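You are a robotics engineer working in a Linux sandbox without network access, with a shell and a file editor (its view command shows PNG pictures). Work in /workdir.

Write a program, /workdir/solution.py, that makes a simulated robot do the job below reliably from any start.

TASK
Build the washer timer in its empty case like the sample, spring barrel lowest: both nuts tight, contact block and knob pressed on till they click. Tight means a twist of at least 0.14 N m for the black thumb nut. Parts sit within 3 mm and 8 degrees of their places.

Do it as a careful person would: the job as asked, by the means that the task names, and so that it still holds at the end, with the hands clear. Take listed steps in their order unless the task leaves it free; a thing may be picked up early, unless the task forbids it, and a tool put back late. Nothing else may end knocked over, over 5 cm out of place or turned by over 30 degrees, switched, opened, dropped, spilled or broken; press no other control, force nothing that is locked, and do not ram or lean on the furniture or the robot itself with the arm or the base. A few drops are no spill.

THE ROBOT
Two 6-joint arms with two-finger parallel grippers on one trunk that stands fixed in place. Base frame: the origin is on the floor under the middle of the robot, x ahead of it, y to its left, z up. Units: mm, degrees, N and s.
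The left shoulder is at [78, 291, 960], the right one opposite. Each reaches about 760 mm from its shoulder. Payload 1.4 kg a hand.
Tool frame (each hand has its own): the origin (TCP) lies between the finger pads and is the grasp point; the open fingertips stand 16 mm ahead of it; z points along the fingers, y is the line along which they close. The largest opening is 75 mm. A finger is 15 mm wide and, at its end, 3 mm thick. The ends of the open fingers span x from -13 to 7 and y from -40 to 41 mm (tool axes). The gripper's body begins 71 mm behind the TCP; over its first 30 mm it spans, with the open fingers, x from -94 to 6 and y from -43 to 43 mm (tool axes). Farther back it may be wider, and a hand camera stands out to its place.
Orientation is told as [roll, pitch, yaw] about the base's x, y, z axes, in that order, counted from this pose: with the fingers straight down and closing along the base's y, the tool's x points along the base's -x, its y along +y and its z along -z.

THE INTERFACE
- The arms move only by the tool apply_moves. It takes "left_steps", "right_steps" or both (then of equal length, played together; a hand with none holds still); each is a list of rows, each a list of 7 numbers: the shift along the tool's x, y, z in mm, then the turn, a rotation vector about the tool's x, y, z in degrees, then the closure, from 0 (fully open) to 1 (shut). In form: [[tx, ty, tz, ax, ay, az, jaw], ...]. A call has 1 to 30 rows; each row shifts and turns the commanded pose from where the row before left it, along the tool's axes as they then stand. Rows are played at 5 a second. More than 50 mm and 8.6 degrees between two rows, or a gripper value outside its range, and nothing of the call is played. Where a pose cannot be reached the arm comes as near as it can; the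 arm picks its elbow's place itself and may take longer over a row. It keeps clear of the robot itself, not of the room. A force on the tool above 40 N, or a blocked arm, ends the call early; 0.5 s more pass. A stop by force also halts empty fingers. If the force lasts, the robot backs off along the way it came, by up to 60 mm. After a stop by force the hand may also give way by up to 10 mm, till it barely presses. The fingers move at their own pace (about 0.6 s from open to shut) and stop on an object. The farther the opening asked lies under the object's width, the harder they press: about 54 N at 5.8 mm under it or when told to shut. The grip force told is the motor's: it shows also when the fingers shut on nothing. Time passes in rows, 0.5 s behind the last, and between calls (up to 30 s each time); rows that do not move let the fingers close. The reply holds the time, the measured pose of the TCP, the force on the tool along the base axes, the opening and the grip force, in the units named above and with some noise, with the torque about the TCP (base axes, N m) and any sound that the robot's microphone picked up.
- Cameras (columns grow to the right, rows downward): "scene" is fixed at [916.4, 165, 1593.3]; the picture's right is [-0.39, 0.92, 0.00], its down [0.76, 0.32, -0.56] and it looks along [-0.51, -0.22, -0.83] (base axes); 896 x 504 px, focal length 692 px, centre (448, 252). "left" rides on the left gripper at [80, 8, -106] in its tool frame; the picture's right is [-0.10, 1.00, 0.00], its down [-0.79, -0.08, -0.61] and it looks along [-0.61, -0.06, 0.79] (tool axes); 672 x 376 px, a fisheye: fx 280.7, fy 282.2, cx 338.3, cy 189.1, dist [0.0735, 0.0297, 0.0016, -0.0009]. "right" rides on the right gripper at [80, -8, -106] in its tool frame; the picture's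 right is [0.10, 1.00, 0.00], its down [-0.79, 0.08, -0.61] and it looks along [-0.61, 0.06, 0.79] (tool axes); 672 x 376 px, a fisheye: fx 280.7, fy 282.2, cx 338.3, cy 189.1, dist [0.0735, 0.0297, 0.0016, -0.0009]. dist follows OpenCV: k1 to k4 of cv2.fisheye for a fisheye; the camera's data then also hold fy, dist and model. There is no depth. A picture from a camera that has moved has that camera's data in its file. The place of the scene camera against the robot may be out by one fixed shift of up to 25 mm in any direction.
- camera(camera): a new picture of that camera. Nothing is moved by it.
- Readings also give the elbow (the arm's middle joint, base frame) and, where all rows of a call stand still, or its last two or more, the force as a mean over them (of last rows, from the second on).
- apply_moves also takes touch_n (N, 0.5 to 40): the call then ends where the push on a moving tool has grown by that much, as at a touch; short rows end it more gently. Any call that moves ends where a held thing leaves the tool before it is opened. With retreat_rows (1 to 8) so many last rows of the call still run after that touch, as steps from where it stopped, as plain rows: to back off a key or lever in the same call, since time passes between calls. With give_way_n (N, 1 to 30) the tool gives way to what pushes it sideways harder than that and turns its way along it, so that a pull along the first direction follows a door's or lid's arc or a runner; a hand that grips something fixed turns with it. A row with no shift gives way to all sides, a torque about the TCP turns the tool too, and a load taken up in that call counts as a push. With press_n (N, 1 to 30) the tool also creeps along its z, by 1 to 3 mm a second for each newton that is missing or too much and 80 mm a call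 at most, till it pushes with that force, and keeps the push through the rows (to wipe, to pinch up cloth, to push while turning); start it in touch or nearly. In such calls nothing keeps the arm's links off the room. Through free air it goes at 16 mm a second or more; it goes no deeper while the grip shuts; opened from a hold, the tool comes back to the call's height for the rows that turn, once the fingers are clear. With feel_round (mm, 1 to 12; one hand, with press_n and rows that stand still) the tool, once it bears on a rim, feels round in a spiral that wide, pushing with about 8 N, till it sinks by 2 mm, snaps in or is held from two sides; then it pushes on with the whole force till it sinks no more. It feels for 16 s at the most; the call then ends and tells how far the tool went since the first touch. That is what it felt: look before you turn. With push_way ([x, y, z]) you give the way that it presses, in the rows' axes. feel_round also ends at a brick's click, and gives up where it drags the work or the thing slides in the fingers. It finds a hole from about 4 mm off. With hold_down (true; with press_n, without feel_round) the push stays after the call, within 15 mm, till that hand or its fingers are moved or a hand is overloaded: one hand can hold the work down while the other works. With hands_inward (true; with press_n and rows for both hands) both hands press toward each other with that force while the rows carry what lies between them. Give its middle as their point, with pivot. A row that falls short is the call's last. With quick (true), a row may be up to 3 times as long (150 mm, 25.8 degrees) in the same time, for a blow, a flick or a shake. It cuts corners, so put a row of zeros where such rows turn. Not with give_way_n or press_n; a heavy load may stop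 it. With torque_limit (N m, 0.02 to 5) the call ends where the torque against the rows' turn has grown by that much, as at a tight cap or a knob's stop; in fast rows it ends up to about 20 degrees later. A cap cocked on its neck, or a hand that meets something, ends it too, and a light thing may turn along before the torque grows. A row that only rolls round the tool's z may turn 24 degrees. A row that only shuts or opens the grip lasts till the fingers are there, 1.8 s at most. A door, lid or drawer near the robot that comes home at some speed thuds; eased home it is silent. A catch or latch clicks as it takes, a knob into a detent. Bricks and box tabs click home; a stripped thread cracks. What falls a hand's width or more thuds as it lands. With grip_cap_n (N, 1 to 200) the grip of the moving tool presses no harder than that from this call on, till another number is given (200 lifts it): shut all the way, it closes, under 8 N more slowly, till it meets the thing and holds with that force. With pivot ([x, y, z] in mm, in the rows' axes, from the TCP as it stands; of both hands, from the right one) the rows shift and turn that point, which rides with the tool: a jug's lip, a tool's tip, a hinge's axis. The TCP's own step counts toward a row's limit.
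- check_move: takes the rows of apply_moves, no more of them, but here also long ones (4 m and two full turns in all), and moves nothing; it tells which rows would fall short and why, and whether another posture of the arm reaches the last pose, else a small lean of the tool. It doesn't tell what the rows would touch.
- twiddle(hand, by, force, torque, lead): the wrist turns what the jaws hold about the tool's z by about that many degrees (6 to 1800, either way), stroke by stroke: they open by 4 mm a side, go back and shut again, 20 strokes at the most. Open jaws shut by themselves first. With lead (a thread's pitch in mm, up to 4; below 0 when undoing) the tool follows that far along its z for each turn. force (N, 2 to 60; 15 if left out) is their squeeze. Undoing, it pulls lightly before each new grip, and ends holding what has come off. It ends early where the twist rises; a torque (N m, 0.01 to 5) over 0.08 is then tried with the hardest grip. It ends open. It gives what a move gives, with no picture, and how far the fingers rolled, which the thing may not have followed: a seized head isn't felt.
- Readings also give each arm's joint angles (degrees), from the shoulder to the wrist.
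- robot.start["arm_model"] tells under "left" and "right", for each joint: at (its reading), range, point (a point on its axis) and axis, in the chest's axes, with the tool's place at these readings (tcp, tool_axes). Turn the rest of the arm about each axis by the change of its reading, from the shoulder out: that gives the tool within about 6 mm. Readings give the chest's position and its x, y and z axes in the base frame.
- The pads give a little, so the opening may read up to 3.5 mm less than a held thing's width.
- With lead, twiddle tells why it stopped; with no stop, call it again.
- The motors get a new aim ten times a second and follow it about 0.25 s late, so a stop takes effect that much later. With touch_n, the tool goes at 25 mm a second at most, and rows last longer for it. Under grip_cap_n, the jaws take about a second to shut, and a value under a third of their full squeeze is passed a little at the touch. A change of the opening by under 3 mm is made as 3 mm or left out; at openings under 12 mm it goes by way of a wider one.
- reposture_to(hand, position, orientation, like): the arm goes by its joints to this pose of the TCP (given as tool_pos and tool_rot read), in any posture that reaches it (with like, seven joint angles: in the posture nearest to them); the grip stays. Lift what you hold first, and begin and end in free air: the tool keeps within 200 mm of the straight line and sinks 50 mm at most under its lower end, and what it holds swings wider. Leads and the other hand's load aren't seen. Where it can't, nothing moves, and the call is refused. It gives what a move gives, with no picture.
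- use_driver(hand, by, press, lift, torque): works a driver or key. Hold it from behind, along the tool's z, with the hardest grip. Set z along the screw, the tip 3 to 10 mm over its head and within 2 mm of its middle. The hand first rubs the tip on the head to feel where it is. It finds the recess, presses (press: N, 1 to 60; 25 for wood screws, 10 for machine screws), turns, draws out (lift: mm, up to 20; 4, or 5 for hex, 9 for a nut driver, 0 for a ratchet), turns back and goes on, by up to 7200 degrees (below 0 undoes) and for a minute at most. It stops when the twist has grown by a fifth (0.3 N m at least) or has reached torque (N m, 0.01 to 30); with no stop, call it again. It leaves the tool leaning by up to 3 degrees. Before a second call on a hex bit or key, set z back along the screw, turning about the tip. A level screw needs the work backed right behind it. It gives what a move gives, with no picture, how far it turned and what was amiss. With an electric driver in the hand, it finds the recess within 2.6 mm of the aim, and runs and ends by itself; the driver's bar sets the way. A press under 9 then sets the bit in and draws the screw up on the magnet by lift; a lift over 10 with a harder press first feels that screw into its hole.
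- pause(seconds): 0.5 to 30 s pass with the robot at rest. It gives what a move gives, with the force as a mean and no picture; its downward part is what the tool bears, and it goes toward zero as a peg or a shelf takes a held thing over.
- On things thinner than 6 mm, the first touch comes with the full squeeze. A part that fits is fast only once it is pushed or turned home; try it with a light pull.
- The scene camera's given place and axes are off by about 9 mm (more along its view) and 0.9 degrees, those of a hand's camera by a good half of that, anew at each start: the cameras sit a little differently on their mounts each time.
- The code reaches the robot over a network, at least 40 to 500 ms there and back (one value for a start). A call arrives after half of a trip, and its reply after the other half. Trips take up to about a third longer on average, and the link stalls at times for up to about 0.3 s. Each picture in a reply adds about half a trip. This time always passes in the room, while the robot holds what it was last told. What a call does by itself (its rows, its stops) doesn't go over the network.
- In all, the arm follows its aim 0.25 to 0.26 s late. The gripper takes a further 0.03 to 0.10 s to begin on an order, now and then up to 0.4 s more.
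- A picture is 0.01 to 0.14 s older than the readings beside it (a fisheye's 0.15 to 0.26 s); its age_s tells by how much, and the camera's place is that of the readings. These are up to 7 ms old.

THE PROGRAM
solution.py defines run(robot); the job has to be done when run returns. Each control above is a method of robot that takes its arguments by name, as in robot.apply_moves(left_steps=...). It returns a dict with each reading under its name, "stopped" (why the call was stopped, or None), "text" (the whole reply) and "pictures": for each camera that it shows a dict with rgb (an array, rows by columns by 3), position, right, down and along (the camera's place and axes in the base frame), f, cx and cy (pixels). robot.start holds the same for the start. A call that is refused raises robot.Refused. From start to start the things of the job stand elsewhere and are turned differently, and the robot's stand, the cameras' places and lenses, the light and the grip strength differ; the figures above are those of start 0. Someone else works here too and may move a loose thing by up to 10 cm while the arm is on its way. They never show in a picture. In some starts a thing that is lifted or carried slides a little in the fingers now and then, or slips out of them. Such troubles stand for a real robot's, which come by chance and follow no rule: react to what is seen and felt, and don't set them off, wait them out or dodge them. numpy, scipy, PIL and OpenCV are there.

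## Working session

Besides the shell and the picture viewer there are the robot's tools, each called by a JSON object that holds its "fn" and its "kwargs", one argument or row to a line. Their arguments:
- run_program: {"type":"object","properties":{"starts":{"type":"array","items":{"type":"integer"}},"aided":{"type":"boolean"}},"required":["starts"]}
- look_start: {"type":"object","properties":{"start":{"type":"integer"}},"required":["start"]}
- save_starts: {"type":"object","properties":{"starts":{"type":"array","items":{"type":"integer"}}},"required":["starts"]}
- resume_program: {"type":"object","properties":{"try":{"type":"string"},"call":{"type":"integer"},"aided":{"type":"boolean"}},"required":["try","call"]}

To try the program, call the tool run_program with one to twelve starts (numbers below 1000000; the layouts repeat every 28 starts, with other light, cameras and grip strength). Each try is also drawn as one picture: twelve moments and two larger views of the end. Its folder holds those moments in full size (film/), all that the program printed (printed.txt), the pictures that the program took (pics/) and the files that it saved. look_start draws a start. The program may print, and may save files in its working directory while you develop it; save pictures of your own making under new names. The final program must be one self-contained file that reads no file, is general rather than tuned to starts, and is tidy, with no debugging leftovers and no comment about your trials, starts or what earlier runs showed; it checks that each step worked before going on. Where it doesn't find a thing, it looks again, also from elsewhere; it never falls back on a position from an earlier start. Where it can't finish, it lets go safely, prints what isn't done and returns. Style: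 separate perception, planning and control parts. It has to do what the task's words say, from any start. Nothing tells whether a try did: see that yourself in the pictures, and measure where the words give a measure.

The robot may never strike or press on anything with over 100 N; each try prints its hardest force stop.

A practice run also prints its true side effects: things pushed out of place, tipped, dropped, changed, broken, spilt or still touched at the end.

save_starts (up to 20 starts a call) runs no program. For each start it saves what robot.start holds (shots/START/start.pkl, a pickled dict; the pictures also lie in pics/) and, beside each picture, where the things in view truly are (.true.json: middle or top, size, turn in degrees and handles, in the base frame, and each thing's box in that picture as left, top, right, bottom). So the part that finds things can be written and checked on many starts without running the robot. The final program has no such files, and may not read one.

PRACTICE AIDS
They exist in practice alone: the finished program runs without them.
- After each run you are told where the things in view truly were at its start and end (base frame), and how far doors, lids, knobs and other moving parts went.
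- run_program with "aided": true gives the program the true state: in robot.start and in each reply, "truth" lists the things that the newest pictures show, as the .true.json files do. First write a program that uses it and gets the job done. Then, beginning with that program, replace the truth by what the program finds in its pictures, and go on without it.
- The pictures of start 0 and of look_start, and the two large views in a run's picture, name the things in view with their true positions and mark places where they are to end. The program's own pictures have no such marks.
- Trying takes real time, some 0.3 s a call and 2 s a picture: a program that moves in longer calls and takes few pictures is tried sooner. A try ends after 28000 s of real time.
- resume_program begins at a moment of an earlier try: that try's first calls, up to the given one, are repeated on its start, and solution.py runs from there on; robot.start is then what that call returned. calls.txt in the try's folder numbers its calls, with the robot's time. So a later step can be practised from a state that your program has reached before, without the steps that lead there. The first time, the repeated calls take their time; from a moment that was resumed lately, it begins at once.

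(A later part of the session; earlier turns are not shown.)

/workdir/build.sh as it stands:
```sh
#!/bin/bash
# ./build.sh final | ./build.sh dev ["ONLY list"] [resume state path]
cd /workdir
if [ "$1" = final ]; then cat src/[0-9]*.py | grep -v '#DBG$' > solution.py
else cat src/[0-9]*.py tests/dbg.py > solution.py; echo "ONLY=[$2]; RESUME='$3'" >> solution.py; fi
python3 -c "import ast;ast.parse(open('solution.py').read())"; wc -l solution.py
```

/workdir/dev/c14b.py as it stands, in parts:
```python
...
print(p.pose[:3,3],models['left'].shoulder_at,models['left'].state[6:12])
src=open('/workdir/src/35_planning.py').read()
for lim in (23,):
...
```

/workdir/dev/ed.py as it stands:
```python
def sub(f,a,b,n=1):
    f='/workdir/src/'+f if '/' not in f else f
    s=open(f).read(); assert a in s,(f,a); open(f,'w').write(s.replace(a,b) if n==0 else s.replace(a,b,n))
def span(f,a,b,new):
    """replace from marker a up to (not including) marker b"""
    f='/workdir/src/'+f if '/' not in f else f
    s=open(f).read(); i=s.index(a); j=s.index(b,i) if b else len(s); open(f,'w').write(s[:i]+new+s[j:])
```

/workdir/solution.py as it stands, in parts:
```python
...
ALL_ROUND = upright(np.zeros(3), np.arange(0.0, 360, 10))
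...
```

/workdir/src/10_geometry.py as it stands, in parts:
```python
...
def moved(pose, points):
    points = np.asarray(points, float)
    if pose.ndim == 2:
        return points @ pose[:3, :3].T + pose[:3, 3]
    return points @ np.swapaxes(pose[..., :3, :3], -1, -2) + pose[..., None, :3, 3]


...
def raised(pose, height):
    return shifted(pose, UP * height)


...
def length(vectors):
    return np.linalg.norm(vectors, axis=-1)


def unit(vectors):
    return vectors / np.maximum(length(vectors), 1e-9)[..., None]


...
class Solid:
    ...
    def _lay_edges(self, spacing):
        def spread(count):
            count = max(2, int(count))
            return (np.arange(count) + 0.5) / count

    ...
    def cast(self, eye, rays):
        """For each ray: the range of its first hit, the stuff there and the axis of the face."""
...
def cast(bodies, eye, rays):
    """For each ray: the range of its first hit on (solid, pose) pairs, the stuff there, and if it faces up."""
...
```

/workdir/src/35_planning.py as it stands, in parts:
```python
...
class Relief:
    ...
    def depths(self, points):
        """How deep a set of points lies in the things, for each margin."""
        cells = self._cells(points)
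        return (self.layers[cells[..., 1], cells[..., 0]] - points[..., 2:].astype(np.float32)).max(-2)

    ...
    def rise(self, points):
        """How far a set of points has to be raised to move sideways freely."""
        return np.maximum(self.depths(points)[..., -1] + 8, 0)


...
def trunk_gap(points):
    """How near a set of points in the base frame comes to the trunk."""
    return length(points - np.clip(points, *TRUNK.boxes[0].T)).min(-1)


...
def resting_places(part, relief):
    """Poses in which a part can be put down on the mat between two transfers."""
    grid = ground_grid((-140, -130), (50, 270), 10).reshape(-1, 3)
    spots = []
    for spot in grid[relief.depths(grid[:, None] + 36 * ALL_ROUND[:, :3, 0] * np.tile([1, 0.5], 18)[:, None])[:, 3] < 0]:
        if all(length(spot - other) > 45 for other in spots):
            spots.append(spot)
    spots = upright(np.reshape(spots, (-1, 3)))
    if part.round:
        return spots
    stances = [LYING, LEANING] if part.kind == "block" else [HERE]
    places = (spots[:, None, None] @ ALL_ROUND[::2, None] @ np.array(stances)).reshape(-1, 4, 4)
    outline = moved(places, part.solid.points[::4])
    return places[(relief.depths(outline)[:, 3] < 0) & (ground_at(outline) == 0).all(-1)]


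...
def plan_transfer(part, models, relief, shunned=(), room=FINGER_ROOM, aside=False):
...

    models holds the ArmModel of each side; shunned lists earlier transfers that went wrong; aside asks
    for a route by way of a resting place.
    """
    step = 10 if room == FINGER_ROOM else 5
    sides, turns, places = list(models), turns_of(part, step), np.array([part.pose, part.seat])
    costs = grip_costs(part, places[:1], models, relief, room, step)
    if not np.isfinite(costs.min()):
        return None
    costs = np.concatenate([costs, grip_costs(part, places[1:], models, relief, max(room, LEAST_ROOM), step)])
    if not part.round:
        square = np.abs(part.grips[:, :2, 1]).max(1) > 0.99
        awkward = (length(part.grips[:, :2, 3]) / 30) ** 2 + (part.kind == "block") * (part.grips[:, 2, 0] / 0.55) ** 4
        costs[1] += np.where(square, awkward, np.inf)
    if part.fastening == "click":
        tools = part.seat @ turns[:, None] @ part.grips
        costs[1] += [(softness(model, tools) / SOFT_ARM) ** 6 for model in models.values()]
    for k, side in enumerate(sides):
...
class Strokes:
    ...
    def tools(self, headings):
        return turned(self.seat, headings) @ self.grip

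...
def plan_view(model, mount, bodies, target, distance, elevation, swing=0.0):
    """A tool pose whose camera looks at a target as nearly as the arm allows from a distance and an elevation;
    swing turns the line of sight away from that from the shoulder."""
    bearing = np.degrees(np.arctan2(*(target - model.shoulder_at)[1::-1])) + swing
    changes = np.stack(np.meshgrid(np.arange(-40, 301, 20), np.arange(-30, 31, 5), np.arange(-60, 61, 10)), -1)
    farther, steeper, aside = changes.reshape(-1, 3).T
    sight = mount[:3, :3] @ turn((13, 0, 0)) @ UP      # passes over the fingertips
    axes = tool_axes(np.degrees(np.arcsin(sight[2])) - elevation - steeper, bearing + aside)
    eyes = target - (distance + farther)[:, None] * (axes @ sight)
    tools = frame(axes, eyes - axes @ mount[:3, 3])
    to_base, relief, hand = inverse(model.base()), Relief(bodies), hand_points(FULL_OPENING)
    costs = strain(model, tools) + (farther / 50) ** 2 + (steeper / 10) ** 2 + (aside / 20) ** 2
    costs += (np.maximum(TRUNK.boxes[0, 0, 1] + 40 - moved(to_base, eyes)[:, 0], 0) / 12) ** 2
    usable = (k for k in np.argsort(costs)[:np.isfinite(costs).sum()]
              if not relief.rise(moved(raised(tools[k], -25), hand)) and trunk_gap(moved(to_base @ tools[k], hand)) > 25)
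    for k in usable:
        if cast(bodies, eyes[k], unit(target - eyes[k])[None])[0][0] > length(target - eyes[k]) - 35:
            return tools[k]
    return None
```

```bash
cd /workdir && cat src/20_tracking.py src/30_kinematics.py | grep -v '#DBG$'
```

```text
# ======================================================================================
# Perception: pictures and the fitting of models to their edges
# ======================================================================================

class Picture:
    """A camera picture with its lens."""

    def __init__(self, data):
        self.image = data["rgb"].astype(np.float32) / 255
        self.linear = self.image ** 2.2
        self.focal = np.array([data["f"], data.get("fy", data["f"])])
        self.centre = np.array([data["cx"], data["cy"]]) - 0.5
        self.fisheye = data["dist"] if data.get("model") == "fisheye" else None
        axes = Rotation.from_matrix(np.array([data["right"], data["down"], data["along"]]).T)
        self.told = frame(axes.as_matrix(), data["position"])
        self.hidden = np.zeros(self.image.shape[:2], np.uint8)
        self.pose = None        # in the case frame
        self.fit = None         # of that pose, if the picture shows the case

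    def _bend(self, angle):
        return angle * np.polyval([*self.fisheye[::-1], 1], angle * angle)

    def project(self, points):
        """Pixels of points in the camera's frame."""
        if self.fisheye is None:
            return points[..., :2] / np.maximum(points[..., 2:], 1e-3) * self.focal + self.centre
        off_axis = np.maximum(length(points[..., :2]), 1e-9)
        bent = self._bend(np.minimum(np.arctan2(off_axis, points[..., 2]), 1.5))
        return points[..., :2] * (bent / off_axis)[..., None] * self.focal + self.centre

    def pixels(self, points):
        """Pixels of points in the case frame."""
        return self.project(moved(inverse(self.pose), points))

    def rays(self, pixels):
        flat = (pixels - self.centre) / self.focal
        if self.fisheye is None:
            return unit(np.concatenate([flat, np.ones_like(flat[..., :1])], -1))
        angles = np.linspace(0, 1.5, 1501)
        angle = np.interp(length(flat), self._bend(angles), angles)[..., None]
        return np.concatenate([unit(flat) * np.sin(angle), np.cos(angle)], -1)

    def shows(self, pixels, border=4):
        """Which pixels lie in the picture and are not hidden by the hand."""
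        rows, columns = self.hidden.shape
        u, v = np.round(pixels[..., 0]).astype(int), np.round(pixels[..., 1]).astype(int)
        inside = (u >= border) & (u < columns - border) & (v >= border) & (v < rows - border)
        return inside & (self.hidden[np.where(inside, v, 0), np.where(inside, u, 0)] == 0)

    def hide(self, points, margin=3):
        """Marks the outline of points in the camera's frame as hidden."""
        hull = cv2.convexHull(np.round(self.project(points)).astype(np.int32))
        cv2.fillConvexPoly(self.hidden, hull, 1)
        cv2.polylines(self.hidden, [hull], True, 1, 2 * margin)

    def hide_hand(self, mount, opening):
        """Marks the fingers and the gripper's body as hidden; mount is the camera in the tool frame."""
        to_camera = inverse(mount)
        for side in (-1, 1):
            rim, edge = finger_lines(opening, side)
            root = [(-75, side * opening / 2, -62), (FINGER_BACK, side * (opening / 2 + 25), -58)]
            self.hide(moved(to_camera, np.vstack([rim, edge[:7]])))
            self.hide(moved(to_camera, np.vstack([rim[5:], edge[6:], root])))
        wide = max(50, opening / 2 + 26)
        body = [(x, y, z) for x in (-94, 9) for y in np.linspace(-wide, wide, 7) for z in (-53, -110)]
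        self.hide(moved(to_camera, body))


def sample(image, pixels):
    pixels = pixels.astype(np.float32)
    return cv2.remap(image, pixels[..., 0], pixels[..., 1], cv2.INTER_CUBIC, borderMode=cv2.BORDER_REPLICATE)


@dataclass
class Outline:
    """Edge points that a picture should show."""
    points: np.ndarray      # in the frame of the tracked thing
    normals: np.ndarray     # in the picture
    contrast: np.ndarray    # change of colour along the normal; NaN where it is not known
    stuff: np.ndarray       # behind and ahead of the edge


def outline_of(picture, solids, pose, others=(), width=2.0, tops_only=False):
    """The visible, clean edges of solids that stand at pose among the other bodies."""
    to_camera = inverse(picture.pose) @ pose
    eye = picture.pose[:3, 3]
    bodies = [(solid, pose) for solid in solids] + list(others)
    edges = [solid.edges(inverse(to_camera)[:3, 3]) for solid in solids]
    points, tangents = (np.vstack(column) for column in zip(*edges))
    seen = moved(to_camera, points)
    pixels = picture.project(seen)
    along = (picture.project(seen + 0.1 * tangents @ to_camera[:3, :3].T) - pixels) * 10
    k = np.flatnonzero(picture.shows(pixels) & (seen[:, 2] > 10) & (length(along) > 0.25))
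    sight = moved(pose, points[k]) - eye
    k = k[cast(bodies, eye, unit(sight))[0] > length(sight) - 0.3]
    normals = unit(along[k])[:, ::-1] * (-1, 1)
    probes = pixels[k, None] + np.array([-width, -0.25, 0.25, width])[:, None] * normals[:, None]
    _, stuff, top = cast(bodies, eye, picture.rays(probes).reshape(-1, 3) @ picture.pose[:3, :3].T)
    stuff, top = stuff.reshape(-1, 4), top.reshape(-1, 4)
    look = 2 * stuff + top
    clean = (look[:, 1] != look[:, 2]) & (look[:, 0] == look[:, 1]) & (look[:, 2] == look[:, 3])
    if tops_only:
        clean &= (np.isin(stuff[:, 1:3], solids[0].stuff) & top[:, 1:3]).any(1)
    colour = PALETTE[stuff[:, 1:3]] * np.where(top[:, 1:3], 1, 0.5)[..., None]
    mat_rim = (np.sort(stuff[:, 1:3]) == (0, STUFFS.index("mat"))).all(1)
    colour[mat_rim] = np.sign(stuff[mat_rim, 1:3, None]) * (-1, 2, -1)      # whatever lies beyond is less green
    return Outline(points[k][clean], normals[clean], (colour[:, 1] - colour[:, 0])[clean], stuff[clean, 1:3])


def find_edges(image, pixels, normals, contrast, reach):
    """Offset along the normal and strength of the likeliest edge near each pixel of a linear image."""
    offsets = np.arange(-reach - 2, reach + 2.01, 0.5)
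    line = pixels[:, None] + offsets[:, None] * normals[:, None]
    across = (normals[:, ::-1] * (-1, 1))[:, None]
    profile = sum(sample(image, line + side * across) for side in (-1, 0, 1)) / 3
    slope = (profile[:, 4:] - profile[:, :-4]) * 0.45 / (np.abs(profile).mean((1, 2), keepdims=True) + 0.01) ** 0.55
    offsets = offsets[2:-2]
    known = np.isfinite(contrast[:, 0])
    expected = np.where(known[:, None], contrast, 1)
    expected = unit(expected - 0.7 * expected.mean(1, keepdims=True))
    strength = np.where(known[:, None], np.einsum("nkc,nc->nk", slope, expected), length(slope))
    inner = strength[:, 1:-1]
    peak = (inner >= strength[:, :-2]) & (inner > strength[:, 2:]) & (inner > 0)
    rank = np.where(peak, np.sqrt(np.abs(inner)) * np.exp(-0.5 * (offsets[1:-1] / reach) ** 2), 0)
    best, each = rank.argmax(1) + 1, np.arange(len(rank))
    before, at, after = (strength[each, best + k] for k in (-1, 0, 1))
    fine = 0.25 * np.clip((before - after) / np.minimum(before - 2 * at + after, -1e-9), -1, 1)
    return offsets[best] + fine, np.where(rank.max(1) > 0, at, 0)


@dataclass
class Fit:
    """The result of fitting a model to a picture."""
    pose: np.ndarray
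    information: np.ndarray = field(default_factory=lambda: np.zeros((6, 6)))
    support: float = 0.0    # share of the expected edge points that were found
    count: int = 0          # number of the expected edge points


EDGE_NOISE = 0.8    # px; neighbouring edge points share their errors


def fit_edges(image, lens, start, doubt, outline_at, reaches, clear=0.08, slack=0.0):
    """Moves a pose (thing to camera) until its outline lies on the image's edges.

    doubt is the covariance of the start as a step in the thing's own frame; outline_at gives the
    Outline for a pose; reaches are the search widths in pixels, round by round. clear is the strength
    of a clear edge; slack tells by how many pixels the true outline may differ from the model's.
    """
    prior = np.linalg.inv(doubt)
    total, fit = np.zeros(6), Fit(start)
    for reach in np.add(reaches, 1.5 * slack):
        pose = start @ nudge(total)
        outline = outline_at(pose)
        if len(outline.points) < 8:
            return Fit(start)
        pixels = lens.project(moved(pose, outline.points))
        offset, strength = find_edges(image, pixels, outline.normals, outline.contrast, reach)
        probes = pose @ nudge(np.eye(6) * 1e-3)
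        slopes = np.einsum("kni,ni->nk", lens.project(moved(probes, outline.points)) - pixels, outline.normals) * 1e3
        trust = np.clip(strength / clear, 0, 1) ** 2
        step = np.zeros(6)
        for scale in np.geomspace(reach, max(0.4, reach / 5, 1.5 * slack), 8):
            weight = trust / (1 + ((offset - slopes @ step) / scale) ** 2) ** 2 / max(EDGE_NOISE, scale / 2) ** 2
            information = slopes.T @ (slopes * weight[:, None])
            step = np.linalg.solve(information + prior, slopes.T @ (weight * offset) - prior @ total)
        total = step_of(nudge(total) @ nudge(step))
        support = np.mean(trust * (np.abs(offset - slopes @ step) < 0.7 + slack))
        fit = Fit(start @ nudge(total), information, support, len(offset))
    return fit


def fit_part(picture, part, pose, doubt, others, reaches, lifted=False):
    """Fits the pose of a part to a picture whose own pose is known.

    Its teeth are blurred away; the foot of a rippled rim that is not lifted is lost in its shadow.
    """
    def outline_at(to_camera):
        return outline_of(picture, [part.solid], picture.pose @ to_camera, others, tops_only=part.ripple and not lifted)

    start = inverse(picture.pose) @ pose
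    scale = picture.focal[0] / length(start[:3, 3])
    blur = 0.35 * part.teeth * scale
    image = cv2.GaussianBlur(picture.linear, (0, 0), blur) if blur > 0.5 else picture.linear
    fit = fit_edges(image, picture, start, doubt, outline_at, reaches, 0.08 / np.hypot(1, blur), part.ripple * scale)
    fit.pose = picture.pose @ fit.pose
    return fit


def fit_held(picture, part, tool, held, others):
    """Fits a part between the fingers, where it may have slid down; held is its last pose in the tool frame."""
    def fit_from(rise, doubt, reaches):
        return fit_part(picture, part, raised(tool @ held, rise), to_part @ doubt @ to_part.T, others, reaches, True)

    to_part = adjoint(inverse(held) @ frame(origin=FINGERTIP))
    fit = fit_from(0, spread((0.7, 0.3, 0.5), (0.3, 0.5, 0.3)), (3, 2, 1.5))
    if fit.support > 0.8:
        return fit
    loose = spread((1, 0.3, 1), (0.3, 2, 0.3)) + along_own_axes(tool, spread((0, 0, 2), 0))
    slid = max((fit_from(rise, loose, (5, 3, 2, 1.5)) for rise in range(3, -13, -3)), key=lambda fit: fit.support)
    return slid if slid.support > (1.15 if part.round else 1.25) * fit.support + 0.05 else fit


def adjoint(pose):
    """Turns a small step in the frame at pose into the same motion in the outer frame."""
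    axes, (x, y, z) = pose[:3, :3], pose[:3, 3]
    lever = np.radians(np.array([[0, -z, y], [z, 0, -x], [-y, x, 0]]))
    return np.block([[axes, lever @ axes], [np.zeros((3, 3)), axes]])


def spread(shift, angle):
    """The covariance of a step from its standard deviations."""
    return np.diag(np.r_[np.broadcast_to(shift, 3), np.broadcast_to(angle, 3)].astype(float) ** 2)


def along_own_axes(pose, doubt):
    """The covariance of a step along the outer axes, told along the axes of a pose."""
    back = np.kron(np.eye(2), pose[:3, :3].T)
    return back @ doubt @ back.T


def fit_camera(picture, doubt, others=(), reaches=(6, 3, 2, 1.5)):
    """Fits the pose of a picture to the case, the sample and the mat."""
    guess = picture.pose
    to_case = adjoint(guess)

    def outline_at(to_camera):
        picture.pose = inverse(to_camera)
        return outline_of(picture, (CASE, BENCH), np.eye(4), others)

    fit = fit_edges(picture.linear, picture, inverse(guess), to_case @ doubt @ to_case.T, outline_at, reaches)
    picture.pose = guess
    pose = inverse(fit.pose)
    to_case = adjoint(pose)
    return Fit(pose, to_case.T @ fit.information @ to_case, fit.support, fit.count)


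def fit_mount(pictures, told_mount):
    """Where a hand's camera truly sits in the tool frame, from pictures with the fingers open."""
    lens, image = pictures[0], np.mean([p.linear for p in pictures], 0)
    points, tangents, outward = [], [], []
    for side in (-1, 1):
        for line, out in zip(finger_lines(FULL_OPENING, side), (-side, side)):
            for share in (0.17, 0.5, 0.83):
                points.append(line[:-1] + share * np.diff(line, axis=0))
                tangents.append(unit(np.diff(line, axis=0)))
                outward.append(np.tile((0, out, 0), (len(line) - 1, 1)))
    points, tangents, outward = np.vstack(points), np.vstack(tangents), np.vstack(outward)

    def outline_at(pose):
        pixels = lens.project(moved(pose, points))
        normals = unit(lens.project(moved(pose, points + 0.1 * tangents)) - pixels)[:, ::-1] * (-1, 1)
        normals *= np.sign(np.sum(normals * (lens.project(moved(pose, points + outward)) - pixels), 1))[:, None]
        return Outline(points, normals, np.ones((len(points), 3)), None)

    start = inverse(told_mount)
    normals = outline_at(start).normals
    bright = cv2.GaussianBlur(np.log(image.max(2) + 0.02), (0, 0), 1.5)
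    grid = np.arange(-15, 15.1, 1.5)
    starts = start @ frame(origin=np.stack(np.meshgrid(grid, grid, grid), -1).reshape(-1, 3))
    pixels = lens.project(moved(starts, points))
    rise = sample(bright, pixels + 2 * normals) - sample(bright, pixels - 2 * normals)
    start = starts[np.minimum(rise, 1).sum(1).argmax()]
    fit = fit_edges(image, lens, start, spread(5, 0.4), outline_at, (4, 3, 2, 1.5))
    fit.pose = inverse(fit.pose)
    return fit


# ======================================================================================
# Planning: the arms' kinematics
# ======================================================================================

REAL_JOINTS = [0, 1, 3, 4, 5, 6]    # of the seven that the readings list
SHOULDER, ELBOW = 1, 2
PITCHING = np.array([False, True, True, True, False, False])     # the joints with level, parallel axes
UNFOLDING = np.array([0, -0.5, 1, -0.5, 0, 0])                   # the motion that changes the reach alone
STIFFNESS = np.array([1400.0, 1400, 1400, 175, 175, 175])        # N mm per degree that a joint trails its aim


class Chain:
    """An arm as its readings describe it, in the robot's base frame."""

    def __init__(self, model, chest):
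        self.at = np.array(model["at"])[REAL_JOINTS]
        self.limits = np.array(model["range"])[REAL_JOINTS]
        self.points = np.array(model["point"])[REAL_JOINTS] + chest
        self.axes = unit(np.array(model["axis"])[REAL_JOINTS])
        tool = Rotation.from_matrix(np.array(model["tool_axes"]).T).as_matrix()
        self.tool = frame(tool, np.array(model["tcp"]) + chest)

        wrist = self.points[4] + self.axes[4] * (self.axes[4] @ (self.points[5] - self.points[4]))
        self.wrist, self.roll_axis = moved(inverse(self.tool), wrist), self.axes[5] @ tool
        plane = np.cross(self.axes[1], UP) + 1j * UP
        shoulder, upper, lower, link = np.diff([*self.points[:4], wrist], axis=0) @ plane
        self.links = shoulder, abs(upper), abs(lower), link / (self.axes[4] @ plane)
        self.zeros = self._angles(self.tool) - self.at

    def walk(self, joints):
        """The tool's pose, and the axis and a point of each joint."""
        turns = turn((joints - self.at)[..., None] * self.axes)
        links = frame(turns, self.points - (turns @ self.points[..., None])[..., 0])
        pose, axes, points = np.broadcast_to(np.eye(4), joints.shape[:-1] + (4, 4)), [], []
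        for k in range(6):
            axes.append(pose[..., :3, :3] @ self.axes[k])
            points.append(pose[..., :3, :3] @ self.points[k] + pose[..., :3, 3])
            pose = pose @ links[..., k, :, :]
        return pose @ self.tool, np.stack(axes, -2), np.stack(points, -2)

    def pose(self, joints):
        return self.walk(joints)[0]

    def loads(self, joints):
        """How the hand's weight turns each joint; 1 for a level lever of 300 mm."""
        pose, axes, points = self.walk(joints)
        return np.cross(axes, moved(pose, [(-44, 0, -120)]) - points)[..., 2] / 300

    def _angles(self, poses):
        """Each joint's angle, counted from a zero of the arm's geometry."""
        roll_axis = poses[..., :3, :3] @ self.roll_axis
        wrist = poses[..., :3, :3] @ self.wrist + poses[..., :3, 3] - self.points[0]
        outward = unit(wrist * (1, 1, 0))
        pitch_axis = np.cross(UP, outward)
        swing_axis = unit(np.cross(pitch_axis, roll_axis))

        def in_plane(vector):
            return np.sum(vector * outward, -1) + 1j * vector[..., 2]

        def about(axis, first, second):
            return np.arctan2(np.sum(axis * np.cross(first, second), -1), np.sum(first * second, -1))

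        shoulder, upper, lower, link = self.links
        span = in_plane(wrist) - link * in_plane(swing_axis) - shoulder
        bend = np.arccos(np.clip((np.abs(span) ** 2 - upper ** 2 - lower ** 2) / (2 * upper * lower), -1, 0.995))
        rise = np.angle(span) - np.angle(upper + lower * np.exp(-1j * bend))
        return np.degrees(np.stack([
            np.arctan2(outward[..., 1], outward[..., 0]) * np.sign(self.axes[0, 2]), -rise, bend,
            rise - bend - np.angle(in_plane(swing_axis)), about(swing_axis, pitch_axis, roll_axis),
            about(roll_axis, swing_axis, poses[..., :3, 0])], -1))

    def solve(self, poses):
        """The elbow-up joints for the poses; the arm is stretched towards those out of its reach."""
        middle = self.limits.mean(1)
        return middle + wrapped(self._angles(poses) - self.zeros - middle)


class ArmModel:
    """Where the fingers truly are for given joint readings; learnt from the hand's pictures.

    The state holds a step of the arm's stand, an offset for each joint, the sag of four joints under
    the hand's weight, a step of the tool, and a last step that is forgotten as the arm moves on.
    """
    STAND, OFFSET, SAG, TOOL, LOCAL = slice(0, 6), slice(6, 12), slice(12, 16), slice(16, 22), slice(22, 28)
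    LOCAL_DOUBT = spread(0.9, 0.25)

    def __init__(self, chain, stand):
        self.chain = chain
        self.shoulder = frame(origin=chain.points[1])
        self.stand, self.shoulder_at = stand, moved(stand, chain.points[0])
        self.state = np.zeros(28)
        self.doubt = np.diag(np.r_[[20] * 3, [1.5] * 3, 1, 1, 1.5, 3, 3, 3, [1.5] * 4, [1.5] * 3, [0.6] * 3,
                                   np.zeros(6)] ** 2)
        self.doubt[self.LOCAL, self.LOCAL] = self.LOCAL_DOUBT
        self.seen_at = None

    def _memory(self, joints):
        if self.seen_at is None:
            return np.zeros(joints.shape[:-1])
        return np.exp(-0.5 * (length(joints - self.seen_at) / 25) ** 2 - 0.03)

    def base(self, state=None):
        """The pose of the robot's base in the case frame."""
        step = nudge((self.state if state is None else state)[..., self.STAND])
        return self.stand @ self.shoulder @ step @ inverse(self.shoulder)

    def _errors(self, joints, state=None):
        """The true stand, what is to be added to the joint readings, and the step of the tool."""
        if state is None:
            state = np.tile(self.state, joints.shape[:-1] + (1,))
            state[..., self.LOCAL] *= self._memory(joints)[..., None]
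        offset = state[..., self.OFFSET].copy()
        offset[..., 1:5] += state[..., self.SAG] * self.chain.loads(joints)[..., 1:5]
        return self.base(state), offset, nudge(state[..., self.TOOL] + state[..., self.LOCAL])

    def tool(self, joints, state=None):
        """The tool's pose in the case frame."""
        stand, offset, step = self._errors(joints, state)
        return stand @ self.chain.pose(joints + offset) @ step

    def joints_for(self, poses, rounds=3):
        """The joint readings at which the tool is at the poses."""
        joints = self.chain.at
        for _ in range(rounds):
            stand, offset, step = self._errors(joints)
            joints = self.chain.solve(inverse(stand) @ poses @ inverse(step)) - offset
        return joints

    def _slopes(self, joints, state):
        poses = self.tool(joints, state + np.vstack([np.zeros(28), 1e-3 * np.eye(28)]))
        return poses[0], step_of(inverse(poses[0]) @ poses[1:]).T * 1e3

    def _carried_to(self, joints):
        keep = np.ones(28)
        keep[self.LOCAL] = memory = self._memory(joints)
        doubt = self.doubt * np.outer(keep, keep)
        doubt[self.LOCAL, self.LOCAL] += (1 - memory ** 2) * self.LOCAL_DOUBT
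        return self.state * keep, doubt

    def doubt_at(self, joints):
        """The covariance of the tool's pose as a step in its own frame."""
        state, doubt = self._carried_to(joints)
        slopes = self._slopes(joints, state)[1]
        return slopes @ doubt @ slopes.T

    def learn(self, joints, tool, information, jolt=0.0):
        """Takes in a measured tool pose; the higher the jolt, the more of the error is taken as passing."""
        noise = np.linalg.inv(information + 1e-6 * np.eye(6)) + spread(0.1, 0.04)
        before, doubt = self._carried_to(joints)
        doubt[self.LOCAL, self.LOCAL] += jolt * self.LOCAL_DOUBT
        state = before
        for _ in range(4):
            pose, slopes = self._slopes(joints, state)
            gain = doubt @ slopes.T @ np.linalg.inv(slopes @ doubt @ slopes.T + noise)
            state = before + gain @ (step_of(inverse(pose) @ tool) + slopes @ (state - before))
        doubt = doubt - gain @ slopes @ doubt
        self.state, self.doubt, self.seen_at = state, (doubt + doubt.T) / 2, joints.copy()
```

```bash
cd /workdir/dev && cat > fix13c.py <<'EOF'
from ed import *
sub('35_planning.py','''    spots = []
    for spot in grid[relief.depths(grid[:, None] + 36 * ALL_ROUND[:, :3, 0] * np.tile([1, 0.5], 18)[:, None])[:, 3] < 0]:
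''','''    spots, rings = [], ALL_ROUND[:, :3, 0] * np.tile([36, 18], 18)[:, None]
    for spot in grid[relief.depths(grid[:, None] + rings)[:, 3] < 0]:
''')
span('35_planning.py','    usable = (k for k in np.argsort(costs)','    return None\n','''    for k in np.argsort(costs)[:np.isfinite(costs).sum()]:
        if relief.rise(moved(raised(tools[k], -25), hand)) or trunk_gap(moved(to_base @ tools[k], hand)) < 25:
            continue
        if cast(bodies, eyes[k], unit(target - eyes[k])[None])[0][0] > length(target - eyes[k]) - 35:
            return tools[k]
''')
sub('10_geometry.py','''        def spread(count):
''','''        def shares(count):
''')
s=open('/workdir/src/10_geometry.py').read().replace('spread(','shares('); open('/workdir/src/10_geometry.py','w').write(s)
EOF
python3 fix13c.py; tail -22 ../src/35_planning.py; cd .. && ./build.sh final && awk 'length>120{print FILENAME": "FNR": "length}' solution.py; cp solution.py bak/final_a.py; ./build.sh dev
```

```text
    return strokes


def plan_view(model, mount, bodies, target, distance, elevation, swing=0.0):
    """A tool pose whose camera looks at a target as nearly as the arm allows from a distance and an elevation;
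    swing turns the line of sight away from that from the shoulder."""
    bearing = np.degrees(np.arctan2(*(target - model.shoulder_at)[1::-1])) + swing
    changes = np.stack(np.meshgrid(np.arange(-40, 301, 20), np.arange(-30, 31, 5), np.arange(-60, 61, 10)), -1)
    farther, steeper, aside = changes.reshape(-1, 3).T
    sight = mount[:3, :3] @ turn((13, 0, 0)) @ UP      # passes over the fingertips
    axes = tool_axes(np.degrees(np.arcsin(sight[2])) - elevation - steeper, bearing + aside)
    eyes = target - (distance + farther)[:, None] * (axes @ sight)
    tools = frame(axes, eyes - axes @ mount[:3, 3])
    to_base, relief, hand = inverse(model.base()), Relief(bodies), hand_points(FULL_OPENING)
    costs = strain(model, tools) + (farther / 50) ** 2 + (steeper / 10) ** 2 + (aside / 20) ** 2
    costs += (np.maximum(TRUNK.boxes[0, 0, 1] + 40 - moved(to_base, eyes)[:, 0], 0) / 12) ** 2
    for k in np.argsort(costs)[:np.isfinite(costs).sum()]:
        if relief.rise(moved(raised(tools[k], -25), hand)) or trunk_gap(moved(to_base @ tools[k], hand)) < 25:
            continue
        if cast(bodies, eyes[k], unit(target - eyes[k])[None])[0][0] > length(target - eyes[k]) - 35:
            return tools[k]
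    return None
2575 solution.py
2669 solution.py
```

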